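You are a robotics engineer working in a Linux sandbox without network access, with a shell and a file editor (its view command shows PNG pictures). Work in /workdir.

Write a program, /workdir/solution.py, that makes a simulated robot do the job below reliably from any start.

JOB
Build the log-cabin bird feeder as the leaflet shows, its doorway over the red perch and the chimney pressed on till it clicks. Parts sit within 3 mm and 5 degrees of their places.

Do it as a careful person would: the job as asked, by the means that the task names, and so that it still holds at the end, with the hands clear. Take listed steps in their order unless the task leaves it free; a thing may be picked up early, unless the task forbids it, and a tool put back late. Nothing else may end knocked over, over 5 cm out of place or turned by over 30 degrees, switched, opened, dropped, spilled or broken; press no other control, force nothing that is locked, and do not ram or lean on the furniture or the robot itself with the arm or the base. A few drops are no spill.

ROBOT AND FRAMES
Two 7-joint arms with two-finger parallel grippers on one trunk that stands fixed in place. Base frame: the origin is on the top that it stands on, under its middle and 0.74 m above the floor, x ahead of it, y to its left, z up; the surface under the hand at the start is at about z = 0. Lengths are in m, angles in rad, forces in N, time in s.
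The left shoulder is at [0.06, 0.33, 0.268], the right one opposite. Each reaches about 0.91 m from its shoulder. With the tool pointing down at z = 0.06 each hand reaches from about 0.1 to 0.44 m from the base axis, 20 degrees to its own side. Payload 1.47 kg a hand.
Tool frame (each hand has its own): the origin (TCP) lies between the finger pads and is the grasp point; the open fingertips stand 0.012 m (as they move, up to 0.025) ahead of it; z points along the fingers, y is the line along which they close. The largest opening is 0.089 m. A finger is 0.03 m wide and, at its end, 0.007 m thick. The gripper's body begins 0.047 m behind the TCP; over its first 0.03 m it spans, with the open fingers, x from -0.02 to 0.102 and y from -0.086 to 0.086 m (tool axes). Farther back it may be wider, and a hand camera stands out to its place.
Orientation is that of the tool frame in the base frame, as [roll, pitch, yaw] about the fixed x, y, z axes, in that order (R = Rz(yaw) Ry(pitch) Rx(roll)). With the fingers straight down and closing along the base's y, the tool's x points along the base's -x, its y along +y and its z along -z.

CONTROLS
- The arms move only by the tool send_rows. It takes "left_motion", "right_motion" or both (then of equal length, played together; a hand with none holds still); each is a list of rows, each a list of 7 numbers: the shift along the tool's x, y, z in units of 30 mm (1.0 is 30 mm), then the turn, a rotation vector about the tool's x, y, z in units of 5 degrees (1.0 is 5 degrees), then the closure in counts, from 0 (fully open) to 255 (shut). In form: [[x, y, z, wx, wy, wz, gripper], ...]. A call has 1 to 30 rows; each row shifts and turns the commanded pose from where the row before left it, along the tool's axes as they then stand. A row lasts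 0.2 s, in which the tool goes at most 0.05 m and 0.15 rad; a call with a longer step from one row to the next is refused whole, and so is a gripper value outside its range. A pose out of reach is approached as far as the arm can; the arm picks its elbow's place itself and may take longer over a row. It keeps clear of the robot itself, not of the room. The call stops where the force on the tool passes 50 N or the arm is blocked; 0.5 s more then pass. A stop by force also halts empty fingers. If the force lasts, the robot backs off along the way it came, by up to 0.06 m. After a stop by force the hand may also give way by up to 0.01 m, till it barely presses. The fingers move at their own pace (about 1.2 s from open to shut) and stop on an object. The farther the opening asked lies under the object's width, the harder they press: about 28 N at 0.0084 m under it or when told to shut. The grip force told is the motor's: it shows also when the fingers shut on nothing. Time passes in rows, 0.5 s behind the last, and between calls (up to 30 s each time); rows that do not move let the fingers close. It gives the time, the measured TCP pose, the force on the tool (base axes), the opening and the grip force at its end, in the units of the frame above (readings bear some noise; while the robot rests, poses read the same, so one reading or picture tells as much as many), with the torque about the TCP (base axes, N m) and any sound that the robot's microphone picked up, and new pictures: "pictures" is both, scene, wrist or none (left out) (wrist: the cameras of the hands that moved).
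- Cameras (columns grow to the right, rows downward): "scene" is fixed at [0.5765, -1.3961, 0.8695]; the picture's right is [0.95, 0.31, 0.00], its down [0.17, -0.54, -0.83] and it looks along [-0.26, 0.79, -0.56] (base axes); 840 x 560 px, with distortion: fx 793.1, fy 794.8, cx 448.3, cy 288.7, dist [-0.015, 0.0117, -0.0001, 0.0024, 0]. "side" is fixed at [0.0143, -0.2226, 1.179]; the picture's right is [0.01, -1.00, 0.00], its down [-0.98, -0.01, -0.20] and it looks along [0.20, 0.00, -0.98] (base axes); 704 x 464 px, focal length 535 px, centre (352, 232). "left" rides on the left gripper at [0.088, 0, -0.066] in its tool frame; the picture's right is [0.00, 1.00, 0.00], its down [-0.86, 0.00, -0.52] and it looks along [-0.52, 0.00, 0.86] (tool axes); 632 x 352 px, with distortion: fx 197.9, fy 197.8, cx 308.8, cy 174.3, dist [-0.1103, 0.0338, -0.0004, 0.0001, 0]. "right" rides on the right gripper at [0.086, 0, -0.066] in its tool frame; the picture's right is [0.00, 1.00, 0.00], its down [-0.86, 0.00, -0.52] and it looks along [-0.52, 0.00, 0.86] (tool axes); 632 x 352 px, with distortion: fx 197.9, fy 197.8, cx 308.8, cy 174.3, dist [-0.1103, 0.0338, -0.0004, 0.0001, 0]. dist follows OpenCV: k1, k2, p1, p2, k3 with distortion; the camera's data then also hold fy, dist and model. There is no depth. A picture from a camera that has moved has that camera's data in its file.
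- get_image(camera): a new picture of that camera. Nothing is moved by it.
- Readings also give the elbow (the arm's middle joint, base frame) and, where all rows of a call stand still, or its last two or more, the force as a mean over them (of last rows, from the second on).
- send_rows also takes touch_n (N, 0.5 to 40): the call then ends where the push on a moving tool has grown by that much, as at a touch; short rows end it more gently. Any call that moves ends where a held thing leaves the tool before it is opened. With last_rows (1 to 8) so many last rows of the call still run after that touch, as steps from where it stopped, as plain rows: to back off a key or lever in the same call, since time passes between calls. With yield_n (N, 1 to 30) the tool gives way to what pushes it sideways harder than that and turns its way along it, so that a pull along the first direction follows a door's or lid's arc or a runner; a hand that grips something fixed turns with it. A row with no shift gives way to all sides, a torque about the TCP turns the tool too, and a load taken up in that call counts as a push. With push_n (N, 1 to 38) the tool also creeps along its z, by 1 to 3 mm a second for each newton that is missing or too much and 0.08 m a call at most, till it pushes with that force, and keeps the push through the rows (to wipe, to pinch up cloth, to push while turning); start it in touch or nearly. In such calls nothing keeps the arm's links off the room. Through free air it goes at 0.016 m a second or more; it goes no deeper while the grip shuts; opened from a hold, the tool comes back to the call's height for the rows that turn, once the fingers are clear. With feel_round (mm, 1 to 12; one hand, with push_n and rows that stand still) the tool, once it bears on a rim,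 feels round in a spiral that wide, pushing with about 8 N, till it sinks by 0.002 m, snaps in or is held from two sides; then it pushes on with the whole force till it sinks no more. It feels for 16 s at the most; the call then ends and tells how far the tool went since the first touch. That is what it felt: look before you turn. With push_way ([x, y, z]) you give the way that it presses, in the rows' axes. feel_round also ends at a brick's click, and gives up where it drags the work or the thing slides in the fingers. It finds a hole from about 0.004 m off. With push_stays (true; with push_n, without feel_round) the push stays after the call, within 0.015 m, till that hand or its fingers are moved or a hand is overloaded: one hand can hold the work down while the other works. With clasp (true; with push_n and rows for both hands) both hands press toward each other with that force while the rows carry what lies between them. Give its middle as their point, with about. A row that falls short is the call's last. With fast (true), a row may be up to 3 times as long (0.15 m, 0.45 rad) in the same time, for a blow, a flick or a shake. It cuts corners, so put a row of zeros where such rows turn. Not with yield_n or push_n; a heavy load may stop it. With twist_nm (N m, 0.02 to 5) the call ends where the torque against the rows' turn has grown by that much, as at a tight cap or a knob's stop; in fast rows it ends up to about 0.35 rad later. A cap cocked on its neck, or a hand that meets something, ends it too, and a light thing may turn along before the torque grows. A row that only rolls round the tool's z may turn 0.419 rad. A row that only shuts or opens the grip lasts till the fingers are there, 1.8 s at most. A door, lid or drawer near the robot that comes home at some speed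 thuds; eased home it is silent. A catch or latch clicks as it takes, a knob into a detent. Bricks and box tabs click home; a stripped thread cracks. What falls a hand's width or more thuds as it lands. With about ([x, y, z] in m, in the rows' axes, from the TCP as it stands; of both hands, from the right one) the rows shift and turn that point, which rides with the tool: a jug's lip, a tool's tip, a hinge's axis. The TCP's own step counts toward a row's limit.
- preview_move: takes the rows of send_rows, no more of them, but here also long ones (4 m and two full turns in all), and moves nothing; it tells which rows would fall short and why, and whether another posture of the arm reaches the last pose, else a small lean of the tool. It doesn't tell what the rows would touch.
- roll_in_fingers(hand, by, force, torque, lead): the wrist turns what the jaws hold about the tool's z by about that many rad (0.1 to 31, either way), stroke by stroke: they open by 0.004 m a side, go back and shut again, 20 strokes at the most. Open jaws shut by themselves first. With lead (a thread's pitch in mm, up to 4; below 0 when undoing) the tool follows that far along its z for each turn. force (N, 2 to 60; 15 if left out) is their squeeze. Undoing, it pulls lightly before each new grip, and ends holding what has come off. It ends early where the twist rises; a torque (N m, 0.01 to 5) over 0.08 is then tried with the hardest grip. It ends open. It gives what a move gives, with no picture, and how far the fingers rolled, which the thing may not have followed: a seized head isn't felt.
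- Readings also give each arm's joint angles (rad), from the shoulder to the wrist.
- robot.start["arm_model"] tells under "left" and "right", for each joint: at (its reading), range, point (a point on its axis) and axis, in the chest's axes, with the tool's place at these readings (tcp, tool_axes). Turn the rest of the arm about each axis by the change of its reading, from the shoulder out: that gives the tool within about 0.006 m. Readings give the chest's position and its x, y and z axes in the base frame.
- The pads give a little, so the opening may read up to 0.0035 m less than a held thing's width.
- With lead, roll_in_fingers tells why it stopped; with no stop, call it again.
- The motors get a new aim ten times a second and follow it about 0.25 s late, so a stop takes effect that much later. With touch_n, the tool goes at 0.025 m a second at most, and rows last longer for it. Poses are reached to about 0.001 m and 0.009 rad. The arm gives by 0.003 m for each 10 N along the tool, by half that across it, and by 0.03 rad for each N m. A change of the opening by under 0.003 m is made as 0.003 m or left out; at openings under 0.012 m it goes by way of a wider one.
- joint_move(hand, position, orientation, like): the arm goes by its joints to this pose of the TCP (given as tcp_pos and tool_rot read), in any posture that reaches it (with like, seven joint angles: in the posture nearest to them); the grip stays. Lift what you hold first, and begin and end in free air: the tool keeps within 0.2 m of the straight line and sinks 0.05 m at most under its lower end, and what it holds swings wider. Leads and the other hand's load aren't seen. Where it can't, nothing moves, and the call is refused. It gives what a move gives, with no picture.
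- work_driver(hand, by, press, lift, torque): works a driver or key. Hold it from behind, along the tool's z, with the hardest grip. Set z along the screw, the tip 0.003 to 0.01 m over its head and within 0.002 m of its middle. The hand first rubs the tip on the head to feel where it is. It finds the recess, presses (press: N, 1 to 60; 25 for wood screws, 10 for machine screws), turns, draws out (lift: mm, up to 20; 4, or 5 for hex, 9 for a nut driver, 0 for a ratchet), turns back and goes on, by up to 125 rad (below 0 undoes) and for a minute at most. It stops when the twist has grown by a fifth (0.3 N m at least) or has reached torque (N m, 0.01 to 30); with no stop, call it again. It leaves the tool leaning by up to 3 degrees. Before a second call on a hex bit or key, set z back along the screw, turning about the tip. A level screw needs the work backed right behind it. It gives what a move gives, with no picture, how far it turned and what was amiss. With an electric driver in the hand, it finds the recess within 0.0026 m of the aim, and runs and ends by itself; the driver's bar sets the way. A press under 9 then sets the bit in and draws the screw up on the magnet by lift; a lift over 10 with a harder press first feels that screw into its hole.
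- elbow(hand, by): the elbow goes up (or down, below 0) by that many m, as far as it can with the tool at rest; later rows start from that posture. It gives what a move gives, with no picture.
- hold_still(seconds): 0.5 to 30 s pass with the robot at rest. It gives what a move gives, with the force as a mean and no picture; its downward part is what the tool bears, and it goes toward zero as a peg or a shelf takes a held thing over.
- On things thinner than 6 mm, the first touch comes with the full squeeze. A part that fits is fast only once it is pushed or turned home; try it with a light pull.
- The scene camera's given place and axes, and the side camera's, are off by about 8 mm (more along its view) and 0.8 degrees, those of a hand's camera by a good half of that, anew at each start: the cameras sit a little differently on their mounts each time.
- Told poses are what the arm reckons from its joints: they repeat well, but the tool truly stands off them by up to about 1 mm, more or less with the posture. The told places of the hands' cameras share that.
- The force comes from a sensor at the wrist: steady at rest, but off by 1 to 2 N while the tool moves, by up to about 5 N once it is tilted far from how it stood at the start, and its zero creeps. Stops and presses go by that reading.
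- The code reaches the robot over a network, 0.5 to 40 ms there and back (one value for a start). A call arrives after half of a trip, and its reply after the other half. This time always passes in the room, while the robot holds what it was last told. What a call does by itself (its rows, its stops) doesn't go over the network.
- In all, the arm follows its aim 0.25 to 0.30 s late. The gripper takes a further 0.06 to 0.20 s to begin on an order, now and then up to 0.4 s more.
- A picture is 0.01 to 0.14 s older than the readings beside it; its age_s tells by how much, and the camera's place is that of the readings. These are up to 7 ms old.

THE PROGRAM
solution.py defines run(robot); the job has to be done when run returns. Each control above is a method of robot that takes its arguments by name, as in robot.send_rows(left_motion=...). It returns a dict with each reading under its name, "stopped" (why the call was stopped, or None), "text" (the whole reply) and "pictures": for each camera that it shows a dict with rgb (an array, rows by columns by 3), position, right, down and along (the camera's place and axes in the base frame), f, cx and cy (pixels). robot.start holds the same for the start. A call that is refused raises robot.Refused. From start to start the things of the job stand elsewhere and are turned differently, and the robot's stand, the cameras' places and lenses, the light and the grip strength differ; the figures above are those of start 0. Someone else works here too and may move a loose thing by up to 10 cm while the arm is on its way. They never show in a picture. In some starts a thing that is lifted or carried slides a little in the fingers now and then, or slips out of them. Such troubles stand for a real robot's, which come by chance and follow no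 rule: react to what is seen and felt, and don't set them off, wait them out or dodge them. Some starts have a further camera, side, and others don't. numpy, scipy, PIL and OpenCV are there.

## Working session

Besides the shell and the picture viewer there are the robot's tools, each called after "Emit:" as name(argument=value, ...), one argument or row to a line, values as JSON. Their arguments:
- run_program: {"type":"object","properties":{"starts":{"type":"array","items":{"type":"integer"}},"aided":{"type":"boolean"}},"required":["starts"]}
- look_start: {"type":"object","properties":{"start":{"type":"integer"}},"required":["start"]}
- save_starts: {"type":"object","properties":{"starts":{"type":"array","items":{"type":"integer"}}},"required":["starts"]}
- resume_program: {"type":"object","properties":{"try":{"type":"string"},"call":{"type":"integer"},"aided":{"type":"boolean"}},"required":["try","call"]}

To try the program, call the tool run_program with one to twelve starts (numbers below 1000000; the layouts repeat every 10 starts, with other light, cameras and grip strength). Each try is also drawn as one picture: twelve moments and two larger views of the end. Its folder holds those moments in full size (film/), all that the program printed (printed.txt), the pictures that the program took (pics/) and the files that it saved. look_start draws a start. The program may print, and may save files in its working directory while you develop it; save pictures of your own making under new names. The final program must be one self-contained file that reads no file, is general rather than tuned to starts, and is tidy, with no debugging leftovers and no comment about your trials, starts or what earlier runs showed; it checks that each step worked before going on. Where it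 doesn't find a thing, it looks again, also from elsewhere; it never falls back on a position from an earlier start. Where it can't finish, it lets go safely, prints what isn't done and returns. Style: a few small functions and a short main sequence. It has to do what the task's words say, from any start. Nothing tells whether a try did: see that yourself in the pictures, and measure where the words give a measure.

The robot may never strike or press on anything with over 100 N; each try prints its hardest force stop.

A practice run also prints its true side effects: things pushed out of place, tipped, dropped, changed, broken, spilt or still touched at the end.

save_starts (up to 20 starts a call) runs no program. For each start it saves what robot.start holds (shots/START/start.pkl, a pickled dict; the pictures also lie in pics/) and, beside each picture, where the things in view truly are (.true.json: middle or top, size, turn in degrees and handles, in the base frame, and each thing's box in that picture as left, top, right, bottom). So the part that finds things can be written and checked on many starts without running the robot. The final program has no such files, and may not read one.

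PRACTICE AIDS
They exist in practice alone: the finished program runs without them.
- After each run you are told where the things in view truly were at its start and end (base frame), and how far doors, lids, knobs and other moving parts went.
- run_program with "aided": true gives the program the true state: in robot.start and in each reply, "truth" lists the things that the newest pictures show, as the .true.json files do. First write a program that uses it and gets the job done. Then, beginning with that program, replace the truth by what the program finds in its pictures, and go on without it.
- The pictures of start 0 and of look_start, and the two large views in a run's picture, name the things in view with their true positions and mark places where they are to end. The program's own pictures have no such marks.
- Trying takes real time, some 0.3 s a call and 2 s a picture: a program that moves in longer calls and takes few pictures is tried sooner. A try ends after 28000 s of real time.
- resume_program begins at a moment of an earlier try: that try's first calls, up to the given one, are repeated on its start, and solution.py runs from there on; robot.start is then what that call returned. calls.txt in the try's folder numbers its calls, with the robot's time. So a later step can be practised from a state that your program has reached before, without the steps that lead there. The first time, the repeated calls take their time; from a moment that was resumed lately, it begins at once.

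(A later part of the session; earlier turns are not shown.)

```bash
cd /workdir; cat dev/parts.py dev/arm.py
```

```text
from vis import *  # DEV


# ---------------------------------------------------------------- the kit
# Each part's frame lies under its middle, with x along its length. The floor's lies between the pegs, x away from the perch.

PLATE_TOP, COURSE, PEG_TOP = 0.016, 0.02, 0.135
PEG_X, PEG_Y = 0.05, 0.07
GABLE_APEX, ROOF_APEX, RIDGE_TOP, STUD_TOP = 0.07, 0.06, 0.08, 0.095


@dataclass(eq=False)
class Kind:
    name: str
    shape: Shape
    patches: list            # (points, tint, weight): where the part shows which colours, and where it must not
    period: float            # the turn about the upright after which it looks the same; 0 if round
    width: float = 0.0       # between the fingers
    grasps: tuple = ()       # (shift along it, height of the TCP, tilt), the best first


@dataclass(eq=False)
class Part:
    kind: Kind
    pose: np.ndarray


def spread(limit, count):
    return np.linspace(-limit, limit, count)


def disc(x, radius, z):
    return round_body(x, 0, (radius, z), (radius, z + 0.0002))


def rim(radius, z):
    return round_body(0, 0, (radius, z))


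def any_tilt(height):
    return tuple((0, height, tilt) for tilt in (0, -0.25, 0.25, -0.5, 0.5))


def log_kind(name, half, hole, tint, grasps):
    section = [(side * y, z) for side in (-1, 1) for y, z in ((0.0072, 0), (0.012, 0.005), (0.012, 0.015), (0.0072, COURSE))]
    shape = Shape(prism(section, (-half, half)), disc(-hole, 0.0045, COURSE), disc(hole, 0.0045, COURSE))
    top = box([*spread(hole - 0.012, 8), -half + 0.005, half - 0.005], (-0.005, 0.005), [COURSE])
    around = np.vstack([box(spread(half, 6), (-0.02, 0.02), [0.01]), box((-half - 0.01, half + 0.01), spread(0.005, 3), [0.01])])
    return Kind(name, shape, [(top, tint, 1), (around, tint, -1)], np.pi, 0.024, grasps)


def gable_kind():
    outline = ((-0.075, 0), (0.075, 0), (-0.075, 0.021), (0.075, 0.021), (0, GABLE_APEX))
    shape = Shape(np.array([(x, y, z) for x, z in outline for y in (-0.01, 0.01)]))
    top = np.array([(x, y, GABLE_APEX - 0.003 - 0.65 * abs(x)) for x in spread(0.069, 9) for y in (-0.006, 0.006)])
    foot = box(spread(0.069, 5), (-0.006, 0.006), [0.003])
    ends = box((-0.088, 0.088), spread(0.006, 3), [0.015])
    return Kind("gable", shape, [(np.vstack([top, foot]), "red", 1), (ends, "red", -0.5)], np.pi, 0.02, ((0, 0.066, 0),))


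def roof_kind():
    panels = [prism([(side * 0.0922, 0.0045), (side * 0.0895, 0), (0, 0.065), (0, ROOF_APEX)], (-0.105, 0.105)) for side in (-1, 1)]
    shape = Shape(*panels, box((-0.105, 0.105), (-0.015, 0.015), (0.055, RIDGE_TOP)),
                  round_body(0, 0, (0.0045, RIDGE_TOP), (0.0045, STUD_TOP)))
    tiles = np.array([(x, y, 0.065 - 0.66 * abs(y)) for x in spread(0.095, 5) for y in (-0.08, -0.045, 0.045, 0.08)])
    ridge = box(spread(0.098, 8), (-0.008, 0.008), [RIDGE_TOP])
    return Kind("roof", shape, [(tiles, "green", 0.6), (ridge, "brown", 0.4), (ridge, "green", -0.5)], np.pi, 0.03, ((0, 0.089, 0),))


def floor_kind():
    pegs = [round_body(x, y, (0.0041, 0.0145), (0.0041, 0.1255), (0.0024, 0.1344))
            for x in (-PEG_X, PEG_X) for y in (-PEG_Y, PEG_Y)]
    shape = Shape(box((-0.1, 0.074), (-0.1092, 0.1092), (0, 0.0143)), box((-0.0992, -0.0896), (-0.1097, 0.1097), (0.0143, 0.0251)),
                  *pegs, round_body(0, 0, (0.0314, 0.0143), (0.0314, 0.0207)), disc(0, 0.027, 0.0207), spacing=0.006)
    plate = box((-0.075, -0.04, 0.04, 0.068), spread(0.103, 5), [PLATE_TOP])
    perch = box([-0.095], spread(0.103, 9), [0.025])
    return Kind("floor", shape, [(plate, "beige", 0.5), (perch, "red", 0.5)], 2 * np.pi)


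FLOOR, GABLE, ROOF = floor_kind(), gable_kind(), roof_kind()
LONG_LOG = log_kind("long log", 0.095, PEG_Y, "orange", ((0.038, 0.03, 0.2), (0, 0.028, 0), (0.03, 0.033, -0.4)))
SHORT_LOG = log_kind("short log", 0.075, PEG_X, "brown", ((0, 0.028, 0), (0.005, 0.031, -0.2), (0.01, 0.033, -0.4), (0.04, 0.033, -0.4)))
BLOCK = Kind("door block", Shape(round_body(0, 0, (0.0134, 0), (0.0134, COURSE)), disc(0, 0.0049, COURSE)),
             [(rim(0.01, COURSE), "red", 1), (rim(0.027, 0.01), "red", -1)], 0, 0.027, any_tilt(0.034))
CUP = Kind("seed cup", Shape(round_body(0, 0, (0.0245, 0), (0.0242, 0.04))),
           [(np.vstack([rim(0.008, 0.04), rim(0.019, 0.04)]), "seeds", 1), (rim(0.034, 0.04), "seeds", -0.7)], 0, 0.05, any_tilt(0.034))
CHIMNEY = Kind("chimney", Shape(round_body(0, 0, (0.014, 0), (0.014, 0.035)), round_body(0, 0, (0.017, 0.035), (0.017, 0.04)), disc(0, 0.009, 0.04)),
               [(rim(0.0135, 0.04), "white", 1), (rim(0.003, 0.04), "white", -0.7), (rim(0.03, 0.03), "white", -0.7)], 0, 0.034, any_tilt(0.038))
LOOSE_KINDS = (CUP, LONG_LOG, SHORT_LOG, BLOCK, GABLE, ROOF, CHIMNEY)


# ---------------------------------------------------------------- finding things

ON_TABLE = (0.01, 0.01, 0, 0, 0, 0.1)


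def colour_scores(view, kind, places):
    """How well the picture's colours suit the part standing at each place (x, y, yaw)."""
    x, y, yaw = np.asarray(places).T[..., None]
    total = 0
    for points, tint, weight in kind.patches:
        u, v, z = points.T
        world = np.stack([x + u * np.cos(yaw) - v * np.sin(yaw), y + u * np.sin(yaw) + v * np.cos(yaw), z + 0 * x], -1)
        total = total + weight * view.likeness(tint, world).mean(1)
    return total


def candidates(view, kind, middle, radius):
    """The places within a radius where the colours suit the part, the best first."""
    points, tint, _ = kind.patches[0]
    pitch = 0.008 if kind in (FLOOR, ROOF) else 0.004
    steps = np.arange(-radius, radius, pitch)
    spots = box(middle[0] + steps, middle[1] + steps, [0])
    spots = spots[(spots[:, 0] > -0.03) & (spots[:, 0] < 0.7) & (spots[:, 1] > -0.9) & (spots[:, 1] < 0.42)]
    core = rim(0.045 if kind is ROOF else norm(points[:, :2], axis=1).min(), points[:, 2].max() - (0.03 if kind is ROOF else 0))
    spots = spots[view.likeness(tint, spots[:, None] + core[::2]).mean(1) > 0.25]
    places = box(np.arange(len(spots)), [0], np.arange(0, kind.period + 1e-3, 0.07)).reshape(-1, 3)
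    places[:, :2] = spots[places[:, 0].astype(int), :2]
    scores = np.concatenate([colour_scores(view, kind, chunk) for chunk in np.array_split(places, len(places) // 20000 + 1)])
    while len(scores) and scores.max() > 0.5:
        best = places[scores.argmax()]
        yield flat(best[0], best[1], 0, best[2])
        scores[norm(places[:, :2] - best[:2], axis=1) < (0.1 if kind in (FLOOR, ROOF) else 0.018)] = 0


def find(view, kind, middle=None, radius=0.36):
    """The parts of a kind that stand on the table and are in full view."""
    found = []
    middle = view.pose[:2, 3] if middle is None else middle
    for guess, _ in zip(candidates(view, kind, middle, radius), range(12)):
        pose = fit([view], kind.shape, guess, ON_TABLE[:5] + (0.1 * bool(kind.period),), sweep=3)
        share, _ = support([view], kind.shape, pose)
        colour = colour_scores(view, kind, [(*pose[:2, 3], yaw_of(pose))])[0]
        shown = view.shows(apply(pose, kind.shape.points)).mean()
        LOGS.append((kind.name, pose, share, colour, shown))  # DEV
        if share > (0.35 if kind is CUP else 0.5) and colour > 0.5 and shown > 0.75:
            found.append((share + colour, Part(kind, pose)))
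    kept = []
    for _, part in sorted(found, key=lambda entry: -entry[0]):
        if not any(overlap(part, other) for other in kept):
            kept.append(part)
    return kept


def overlap(part, other):
    return other.kind.shape.distance(apply(inv(other.pose) @ part.pose, np.vstack([part.kind.shape.points, (0, 0, 0.01)]))).min() < -0.003
LOGS = []  # DEV
def TRACE(*a): pass  # DEV LOGS
from parts import *  # DEV


# ---------------------------------------------------------------- the arms

OPEN = 0.0888
SHOULDERS = {"left": (0.06, 0.33), "right": (0.06, -0.33)}


class Trouble(Exception):
    """Something that keeps a step from being finished."""


class Dropped(Trouble):
    """The load has left the fingers."""


def tool(x, y, z, heading, tilt=0.0, lean=0.0):
    """A tool pose with the fingers down and the camera side toward heading, raised by tilt."""
    return frame((x, y, z), Rotation.from_euler("ZYX", (heading, -tilt, np.pi + lean)).as_rotvec())


def raised(pose, by):
    return flat(0, 0, by) @ pose


def wrapped(angle):
    return (angle + np.pi) % (2 * np.pi) - np.pi


def gripper(gap):
    """The fingers, their links and the body, as solids in the tool's frame."""
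    inner = gap / 2
    tip = 0.055 * np.cos(np.arcsin((inner - 0.009) / 0.055)) - 0.03
    finger = ((inner, tip), (inner + 0.007, tip), (inner + 0.013, tip - 0.013), (inner + 0.013, tip - 0.04), (inner, tip - 0.04))
    links = ((inner, tip - 0.04), (inner + 0.016, tip - 0.035), (inner + 0.049, tip - 0.062), (0.05, -0.075), (0.014, -0.055))
    jaws = [prism([(side * y, z) for y, z in section], (-0.016, 0.016)) for section in (finger, links) for side in (-1, 1)]
    return *jaws, np.vstack([box((-0.024, 0.024), (-0.04, 0.04), [-0.047]), box((-0.033, 0.033), (-0.05, 0.05), (-0.09, -0.2))])


@lru_cache
def hiding_hand(gap):
    """What the hand's own camera can't see through."""
    return Shape(*gripper(gap), spacing=1)


@lru_cache
def whole_hand(gap):
    camera = np.array([(x, y, z) for x, z in ((0.073, -0.074), (0.102, -0.06), (0.11, -0.08), (0.085, -0.09)) for y in (-0.022, 0.022)])
    return Shape(*gripper(gap), camera, box((-0.051, -0.03), (-0.016, 0.016), (-0.113, -0.079)), spacing=0.006)


class Arm:
    def __init__(self, robot, side):
        self.robot, self.side, self.reply = robot, side, robot.start
        self.shoulder = np.array(SHOULDERS[side])
        self.aim, self.closure, self.mount = self.pose, 0, np.eye(4)
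        self.snaps = 0
        self.load, self.hold = None, None  # the kind of part in the hand, and its pose in the tool's frame

    def read(self, name):
        return self.reply[f"{self.side}_{name}"]

    @property
    def pose(self):
        return frame(self.read("tcp_pos"), Rotation.from_euler("xyz", self.read("tool_rot")).as_rotvec())

    @property
    def gap(self):
        return self.read("finger_gap")

    def angles(self, pose):
        """The arguments of tool() for a pose, with the heading that winds the wrist least."""
        outward = np.arctan2(*(pose[:2, 3] - self.shoulder)[::-1])
        heading = outward + wrapped(yaw_of(pose) - outward)
        return np.array([*pose[:3, 3], heading, np.arcsin(pose[2, 0]), np.arctan2(-pose[2, 1], -pose[2, 2])])

    def between(self, start, end, step):
        """Poses at most a step apart along the straight way, the last one at its end."""
        a, b = self.angles(start), self.angles(end)
        count = int(max(norm((b - a)[:3]), norm((b - a)[3:]) / 3) / step) + 1
        return [tool(*values) for values in np.linspace(a, b, count + 1)[1:]]

    def rows(self, poses, step):
        way = [self.aim]
        for pose in poses:
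            way += self.between(way[-1], pose, step)
        moves = [inv(a) @ b for a, b in zip(way, way[1:])]
        return [[*map(float, move[:3, 3] / 0.03), *map(float, turn_of(move) / np.radians(5)), self.closure] for move in moves]

    def send(self, rows, **options):
        self.reply = self.robot.send_rows(**{f"{self.side}_motion": rows}, **options)
        self.snaps += bool(re.search("heard:.*(snap|click)", self.reply["text"]))
        TRACE("send", self, len(rows), options)  # DEV
        if self.load and self.gap < self.load.width - 0.006:
            self.aim = self.pose
            raise Dropped(f"the {self.load.name} slipped out of the fingers")

    def move(self, *poses, step=0.04, **options):
        """Goes through the poses; tells whether it got to the last one."""
        rows = self.rows(poses, step)
        for first in range(0, len(rows), 30):
            self.send(rows[first:first + 30], **options)
            if self.reply["stopped"]:
                self.aim = self.pose
                return False
        off = inv(poses[-1]) @ self.pose
        TRACE("off", self, off)  # DEV
        arrived = norm(off[:3, 3]) < 0.004 and norm(turn_of(off)) < 0.04
        self.aim = poses[-1] @ frame(0.4 * off[:3, 3], 0.4 * turn_of(off)) if arrived else self.pose
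        return arrived

    def lower(self, pose, force=4):
        """Lowers the tool gently to a pose; tells how far above it a touch ended that."""
        if not self.move(pose, step=0.005, touch_n=force):
            self.aim = raised(pose, self.pose[2, 3] - pose[2, 3])
        return self.pose[2, 3] - pose[2, 3]

    def reaches(self, *poses):
        wrist = norm(apply(poses[-1], (0, 0, -0.247))[:2] - self.shoulder)
        winding = wrapped(yaw_of(poses[-1]) - np.arctan2(*(poses[-1][:2, 3] - self.shoulder)[::-1]))
        if wrist < 0.19 or abs(winding) > 2.8:
            return False
        verdict = self.robot.preview_move(**{f"{self.side}_motion": self.rows(poses, 0.2)})["text"]
        TRACE("preview", self.angles(poses[-1]).round(3), verdict)  # DEV
        return "fall short" not in verdict

    def set_gap(self, gap):
        self.load = None
        self.closure = int(round(255 * (1 - min(gap, OPEN) / OPEN)))
        self.send([[0] * 6 + [self.closure]])

    def look(self, parts=()):
        """A picture from the hand's camera, in which the hand and these parts may hide things."""
        picture = self.robot.get_image(camera=self.side)["pictures"][self.side]
        blockers = [(hiding_hand(round(self.gap, 3)), self.pose, 0.003)] + [(part.kind.shape, part.pose, 0.002) for part in parts]
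        TRACE("look", self, parts)  # DEV
        return View(picture, self.mount, blockers)
```

```bash
cd /workdir; cat dev/job.py
```

```text
from arm import *  # DEV


# ---------------------------------------------------------------- the job

def course(number):
    return PLATE_TOP + number * COURSE


ROOF_SEAT = 0.126
STEPS = (  # the leaflet's order: part, hand, and its seat in the floor's frame
    (CUP, "left", flat(0, 0, PLATE_TOP)),
    *((LONG_LOG, "left", flat(x, 0, course(0), np.pi / 2)) for x in (-PEG_X, PEG_X)),
    *((SHORT_LOG, "right", flat(0, y, course(1))) for y in (PEG_Y, -PEG_Y)),
    *((BLOCK, "left", flat(-PEG_X, y, course(2))) for y in (-PEG_Y, PEG_Y)),
    (LONG_LOG, "left", flat(PEG_X, 0, course(2), np.pi / 2)),
    *((SHORT_LOG, "right", flat(0, y, course(3))) for y in (PEG_Y, -PEG_Y)),
    *((LONG_LOG, "left", flat(x, 0, course(4), np.pi / 2)) for x in (-PEG_X, PEG_X)),
    *((GABLE, "right", flat(0, y, course(5))) for y in (PEG_Y, -PEG_Y)),
    (ROOF, "right", flat(0, 0, ROOF_SEAT, np.pi / 2)),
    (CHIMNEY, "left", flat(0, 0, ROOF_SEAT + RIDGE_TOP)),
)
HANDY_HEADING = -0.4
PARKED = {"left": tool(0.3, 0.2, 0.28, -np.pi / 2), "right": tool(0.2, -0.65, 0.28, -np.pi / 2)}
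LOOKOUTS = {
    "left": [tool(x, y, 0.28, -np.pi / 2, 0.3) for x, y in ((0.27, 0.2), (0.27, 0.05), (0.3, -0.15), (0.38, 0.25), (0.2, -0.05))],
    "right": [tool(x, y, 0.28, -np.pi / 2, 0.2) for x, y in ((0.29, -0.62), (0.29, -0.47), (0.3, -0.25), (0.15, -0.65), (0.4, -0.68))],
}
ROUND_THE_FLOOR = ((-0.04, -0.035, -np.pi / 2, 0.2), (0.05, -0.035, -np.pi / 2, 0.2), (0, -0.07, 0, 0), (0, 0.07, 0, 0), (0, 0.02, 1.27, 0.1))
ROBOT_BODY = Shape(round_body(0, 0, (0.047, 0), (0.047, 0.07)), box((-0.1, 0.07), (-0.03, 0.03), (0.06, 0.11)),
                   *(round_body(x, y, (0.065, 0), (0.065, 0.3)) for x, y in SHOULDERS.values()), spacing=0.02)
GRASP_ROOM, RELEASE_ROOM = 0.012, 0.008
NUDGES = [flat(reach * np.cos(way), reach * np.sin(way)) for reach in (0.0012, 0.0022) for way in np.radians((0, 180, 60, 240, 120, 300))]
CELLS = box(np.arange(-0.2, 0.8, 0.01), np.arange(-1.0, 0.6, 0.01), [0])


def turned_alike(kind, pose):
    """The poses in which a part stands just the same."""
    return [pose @ flat(0, 0, 0, yaw) for yaw in np.arange(0, 2 * np.pi - 0.01, kind.period or np.pi / 8)]


def clearance(shape, pose, others):
    """About how near a shape comes to the others, each a (shape, pose); below zero where they meet."""
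    nearest = 0.1
    for other, place in others:
        if norm(place[:2, 3] - pose[:2, 3]) < 0.3 or other is ROBOT_BODY:
            between = inv(place) @ pose
            nearest = min(nearest, other.distance(apply(between, shape.points)).min(),
                          shape.distance(apply(inv(between), other.points)).min())
    return nearest


class Bench:
    """The arms, and what is known about the things on the table."""

    def __init__(self, robot):
        self.arms = {side: Arm(robot, side) for side in SHOULDERS}
        self.floor, self.loose, self.seated = None, [], []
        self.clear = np.zeros(len(CELLS), bool)  # the cells seen to be table, with at most known parts on it

    @property
    def building(self):
        if self.floor is None:
            return []
        return [Part(FLOOR, self.floor)] + [Part(kind, self.floor @ seat) for kind, seat in self.seated]

    def obstacles(self, but=None):
        return [(ROBOT_BODY, np.eye(4))] + [(part.kind.shape, part.pose) for part in self.loose + self.building if part is not but]

    def awkwardness(self, pose, gap, but=None):
        """How poorly a pose suits the hand: for want of room there and on the way up, or for its heading."""
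        room = min(clearance(whole_hand(gap), raised(pose, by), self.obstacles(but)) for by in (0, 0.02))
        if room < -0.002:
            return np.inf
        points = apply(pose, whole_hand(gap).points)
        unknown = self.unknown(points[points[:, 2] < 0.14])
        return 100 * max(0, 0.005 - room) + 3 * unknown + 0.05 * abs(wrapped(yaw_of(pose) - HANDY_HEADING))

    def unknown(self, points):
        """The share of the points that lie over or next to anything but table and known parts."""
        blocked = binary_dilation(~self.clear.reshape(100, 160), iterations=2)
        row, column = np.rint((points - CELLS[0])[:, :2] / 0.01).astype(int).T
        return blocked[row.clip(0, 99), column.clip(0, 159)].sum() / max(len(points), 1)

    def above(self, arm, pose, room=0.02):
        """The pose over this one in which the hand and its load pass over everything."""
        top = max([PEG_TOP] + [apply(part.pose, part.kind.shape.points)[:, 2].max() for part in self.building])
        points = apply(arm.hold, arm.load.shape.points) if arm.load else [(0, 0, 0.025)]
        return raised(pose, max(0, top + room - apply(pose, points)[:, 2].min()))

    def way(self, arm, pose):
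        """Poses that lead up, over everything and wide of the robot's body, and down to a pose."""
        start, end = self.above(arm, arm.aim), self.above(arm, pose)
        across = [self.above(arm, step) for step in arm.between(start, end, 0.075)]
        for step in across:
            for post in (*SHOULDERS.values(), (0, 0)):
                keep = min(0.26, *(norm(last[:2, 3] - post) + norm(last[:2, 3] - step[:2, 3]) / 2 for last in (start, end)))
                step[:2, 3] = post + (step[:2, 3] - post) * max(1, keep / norm(step[:2, 3] - post))
        return [start, *across, pose]

    def travel(self, arm, pose):
        return arm.move(*self.way(arm, pose))

    def easiest(self, arm, options):
        """Of options that begin with a cost and a tool pose, the cheapest in reach."""
        usable = sorted((option for option in options if option[0] < np.inf), key=lambda option: option[0])
        return next((option for option in usable if arm.reaches(*self.way(arm, option[1]))), None)

    def park(self, but=None):
        for side, arm in self.arms.items():
            if side != but and norm(arm.pose[:3, 3] - PARKED[side][:3, 3]) > 0.01:
                self.travel(arm, PARKED[side])

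    def use(self, side):
        self.park(but=side)
        return self.arms[side]

    def note(self, view, middle=None, radius=0.36):
        """Brings the list of loose parts up to date with a view."""
        seen = [part for kind in LOOSE_KINDS for part in find(view, kind, middle, radius)]
        seen = [part for part in seen if not any(overlap(part, other) for other in self.building)]
        self.loose = seen + [old for old in self.loose if not is_gone(view, old) and not any(overlap(old, new) for new in seen)]
        self.clear |= view.likeness("table", CELLS) > 0.7
        for part in seen + self.building[:1]:
            self.clear |= part.kind.shape.distance(apply(inv(part.pose), CELLS + (0, 0, 0.01))) < 0.04
        TRACE("seen", seen, self.loose)  # DEV
        return seen


def is_gone(view, part):
    shown = view.shows(apply(part.pose, part.kind.shape.points)).mean()
    near = norm(part.pose[:2, 3] - view.pose[:2, 3]) < 0.2
    return near and shown > 0.75 and colour_scores(view, part.kind, [(*part.pose[:2, 3], yaw_of(part.pose))])[0] < 0.35


def find_floor(bench):
    arm = bench.use("left")
    for lookout in LOOKOUTS["left"][2:] + LOOKOUTS["left"][:2]:
        bench.travel(arm, lookout)
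        view = arm.look()
        for guess in candidates(view, FLOOR, view.pose[:2, 3], 0.36):
            bench.floor = fit([view], FLOOR.shape, guess, ON_TABLE, sweep=4)
            return
    raise Trouble("the feeder's floor was not found")


def calibrate(bench, arm):
    """Measures the floor's pose and the hand camera's mount from views all round."""
    for _ in range(2):
        views = []
        for x, y, heading, tilt in ROUND_THE_FLOOR:
            bench.travel(arm, flat(*bench.floor[:2, 3]) @ tool(x, y, 0.19, heading, tilt))
            views.append(arm.look())
        arm.mount, bench.floor = fit_mount(views, FLOOR.shape, bench.floor)
        TRACE("mount", arm, bench.floor, support(views, FLOOR.shape, bench.floor))  # DEV
        if support(views, FLOOR.shape, bench.floor)[0] > 0.55:
            return
    raise Trouble("the feeder's floor could not be measured")


def survey(bench, arm, kinds):
    """Looks over the arm's side of the table till it knows of all those parts."""
    for count, lookout in enumerate(LOOKOUTS[arm.side]):
        bench.travel(arm, lookout)
        bench.note(arm.look(bench.building))
        if count and all(sum(part.kind is kind for part in bench.loose) >= kinds.count(kind) for kind in kinds):
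            return


def holds(kind):
    """The part's pose in the tool's frame, for each way to hold it."""
    return [inv(tool(shift, 0, height, 0, tilt)) for shift, height, tilt in kind.grasps]


def easiest_seat(bench, arm, kind, seat, hold):
    """The seat, turned so that the hand gets there best with that hold; None if it can't."""
    poses = [(bench.floor @ turned @ inv(hold), turned) for turned in turned_alike(kind, seat)]
    best = bench.easiest(arm, [(bench.awkwardness(pose, kind.width + RELEASE_ROOM), pose, turned) for pose, turned in poses])
    return best and best[2]


def choose_grasp(bench, arm, kind, seat):
    """The part to take, its pose as held and the hold; one that also suits the seat, if there is any."""
    fallback = None
    for hold in holds(kind):
        poses = [(part, pose) for part in bench.loose if part.kind is kind for pose in turned_alike(kind, part.pose)]
        best = bench.easiest(arm, [(bench.awkwardness(pose @ inv(hold), kind.width + GRASP_ROOM, part)
                                    + norm(pose[:2, 3] - bench.floor[:2, 3]), pose @ inv(hold), part) for part, pose in poses])
        if best and easiest_seat(bench, arm, kind, seat, hold) is not None:
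            return best[2], best[1], hold
        fallback = fallback or (best and (best[2], best[1], hold))
    if not fallback:
        raise Trouble(f"no {kind.name} is in reach")
    return fallback


def take(bench, arm, kind, seat):
    """Picks up a part of that kind."""
    for _ in range(6):
        if not any(part.kind is kind for part in bench.loose):
            survey(bench, arm, [kind])
        part, grasp, hold = choose_grasp(bench, arm, kind, seat)
        TRACE("grasp", part, arm.angles(grasp).round(3))  # DEV
        bench.travel(arm, bench.above(arm, grasp))
        seen = bench.note(arm.look(bench.building), part.pose[:2, 3], 0.16)
        same = [new for new in seen if new.kind is kind and norm(new.pose[:2, 3] - part.pose[:2, 3]) < 0.008]
        if not same:
            continue
        pose = min(turned_alike(kind, same[0].pose), key=lambda pose: abs(wrapped(yaw_of(pose) - yaw_of(grasp))))
        grasp = pose @ inv(hold)
        arm.set_gap(kind.width + GRASP_ROOM)
        arm.move(bench.above(arm, grasp), raised(grasp, 0.07))
        if arm.lower(grasp) < 0.003:
            arm.set_gap(0)
            if abs(arm.gap - kind.width) < 0.005:
                bench.loose.remove(same[0])
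                view = arm.look(bench.building)
                near = fit([view], kind.shape, pose, (0.003, 0.003, 0, 0, 0, 0.03 * bool(kind.period)), sweep=3)
                TRACE("near", kind, inv(pose) @ near, support([view], kind.shape, near), near)  # DEV
                arm.load, arm.hold = kind, inv(arm.pose) @ near
                return
        arm.set_gap(kind.width + GRASP_ROOM)
        arm.move(bench.above(arm, arm.aim))
    raise Trouble(f"the {kind.name} could not be picked up")


def measure_hold(arm, view):
    """Measures how the load lies in the fingers; it may have slid."""
    kind, guess, turns = arm.load, arm.pose @ arm.hold, bool(arm.load.period)
    still = fit([view], kind.shape, guess, (0.001, 0.001, 0.0003, 0.005, 0.01, 0.01 * turns), sweep=0)
    slid = fit([view], kind.shape, guess, (0.006, 0.001, 0.005, 0.02, 0.08, 0.02 * turns), sweep=10)
    TRACE("wide", kind, inv(guess) @ slid, support([view], kind.shape, slid))  # DEV
    TRACE("hold", kind, inv(guess) @ still, support([view], kind.shape, still), still)  # DEV
    pose = slid if support([view], kind.shape, slid)[0] > support([view], kind.shape, still)[0] + 0.15 else still
    if pose is slid: TRACE("SLID")  # DEV
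    arm.hold = inv(arm.pose) @ pose


def measure_building(bench, view):
    """Follows the building, which stands loose, by its floor or, once that is hidden, by its roof."""
    guide = next((part for part in bench.building if part.kind is ROOF), bench.building[0])
    view.blockers += [(part.kind.shape, part.pose, 0.002) for part in bench.building[1:] if guide.kind is FLOOR]
    pose = fit([view], guide.kind.shape, guide.pose, (0.003, 0.003, 0, 0, 0, 0.02), sweep=3)
    TRACE("floor", inv(guide.pose) @ pose, support([view], guide.kind.shape, pose))  # DEV
    bench.floor = pose @ inv(guide.pose) @ bench.floor


def sink(arm, goal):
    """Lowers the load for as long as it keeps going; tells how far above the goal it stays."""
    left = np.inf
    for force in (4, 6, 6, 8, 8, 8):
        before, left = left, arm.lower(raised(goal, -0.004), force) - 0.004
        if left < 0.0015 or before - left < 0.001:
            break
    return left


def work_in(arm, goal):
    """Lowers the load to the goal, trying a little to all sides where it catches; tells whether it got there."""
    left = sink(arm, goal)
    for nudge in NUDGES:
        if left < 0.003:
            break
        TRACE("nudge", nudge, left)  # DEV
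        arm.move(raised(arm.aim, 0.003), raised(nudge @ goal, left + 0.003))
        left = sink(arm, nudge @ goal)
    return left < 0.003


def put(bench, arm, seat):
    """Brings the load to its seat and lets go of it there; tells whether that could be done."""
    kind = arm.load
    arm.move(bench.above(arm, arm.aim))
    turned = easiest_seat(bench, arm, kind, seat, arm.hold)
    for _ in range(3):
        if turned is None or not bench.travel(arm, bench.above(arm, bench.floor @ turned @ inv(arm.hold))):
            return False
        view = arm.look()
        measure_hold(arm, view)
        view.blockers.append((kind.shape, arm.pose @ arm.hold, 0.002))
        measure_building(bench, view)
        goal = bench.floor @ turned @ inv(arm.hold)
        arm.move(bench.above(arm, goal, 0.006))
        if work_in(arm, goal):
            TRACE("seated", inv(bench.floor @ turned) @ arm.pose @ arm.hold)  # DEV
            release(bench, arm)
            return True
        TRACE("miss", arm.pose[2, 3] - goal[2, 3])  # DEV
        arm.look()  # DEV
    return False


def release(bench, arm):
    """Lets go of the load and rises clear of it."""
    clear = raised(arm.aim, max(0.06, bench.above(arm, arm.aim)[2, 3] - arm.aim[2, 3]))
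    arm.set_gap(arm.load.width + RELEASE_ROOM)
    arm.move(clear)


def set_down(bench, arm):
    """Sets the load down on the nearest free piece of table where it is easy to take again."""
    kind, here = arm.load, arm.pose @ arm.hold
    spots = box(np.arange(0.1, 0.48, 0.02), np.arange(-0.8, 0.3, 0.02), yaw_of(here) + np.radians((0, -45, 45, -90, 90)))
    outward = norm(spots[:, :2] - arm.shoulder, axis=1)
    spots = spots[(outward > 0.27) & (outward < 0.5)]
    for x, y, yaw in sorted(spots, key=lambda spot: norm((spot - (*here[:2, 3], yaw_of(here))) * (1, 1, 0.05))):
        spot = flat(x, y, 0, yaw)
        goal = spot @ inv(arm.hold)
        if bench.unknown(apply(spot, kind.shape.points)) == 0 and clearance(kind.shape, spot, bench.obstacles()) > 0.025 \
                and bench.awkwardness(goal, kind.width + GRASP_ROOM) < 0.3 and arm.reaches(*bench.way(arm, goal)):
            TRACE("setdown", kind, spot)  # DEV
            bench.travel(arm, raised(goal, 0.06))
            sink(arm, goal)
            release(bench, arm)
            bench.loose.append(Part(kind, spot))
            return
    raise Trouble(f"there is no free spot for the {kind.name}")


def check_seat(bench, arm, kind, seat):
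    """Makes sure by sight that the part sits in its place."""
    view, place = arm.look(bench.building), bench.floor @ seat
    pose = fit([view], kind.shape, place, (0.003, 0.003, 0, 0, 0, 0.03 * bool(kind.period)), sweep=3)
    TRACE("check", kind, inv(place) @ pose, support([view], kind.shape, pose))  # DEV
    bench.seated.append((kind, seat))


def press_chimney(bench, arm):
    """Presses on the chimney with the shut fingertips, ever harder, till it clicks."""
    top = raised(arm.aim, (bench.building[-1].pose[2, 3] + 0.04 + 0.025) - arm.aim[2, 3])
    top = tool(*bench.building[-1].pose[:2, 3], top[2, 3], yaw_of(arm.aim))
    arm.move(raised(top, 0.025))
    arm.set_gap(0)
    arm.lower(raised(top, -0.005), 3)
    for force in (12, 22, 30, 38, 38):
        if not arm.snaps:
            arm.send([[0] * 6 + [arm.closure]] * 10, push_n=force)
    arm.aim = arm.pose
    arm.move(raised(top, 0.05))
    if not arm.snaps:
        raise Trouble("the chimney did not click")


def add(bench, arm, kind, seat):
    """Does one step of the leaflet."""
    for _ in range(4):
        take(bench, arm, kind, seat)
        if put(bench, arm, seat):
            return check_seat(bench, arm, kind, seat)
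        set_down(bench, arm)
    raise Trouble(f"the {kind.name} would not go home")


def run(robot):
    bench = Bench(robot)
    try:
        find_floor(bench)
        for side in ("left", "right"):
            calibrate(bench, bench.use(side))
            survey(bench, bench.arms[side], [kind for kind, hand, _ in STEPS if hand == side])
        for kind, side, seat in STEPS:
            arm = bench.use(side)
            TRACE("step", kind, seat)  # DEV
            add(bench, arm, kind, seat)
        press_chimney(bench, arm)
        bench.park()
    except Trouble as trouble:
        print("Not done:", trouble)
        arm.set_gap(OPEN)  # DEV
        arm.move(raised(bench.above(arm, arm.aim), 0.08))  # DEV
        arm.look()  # DEV
```

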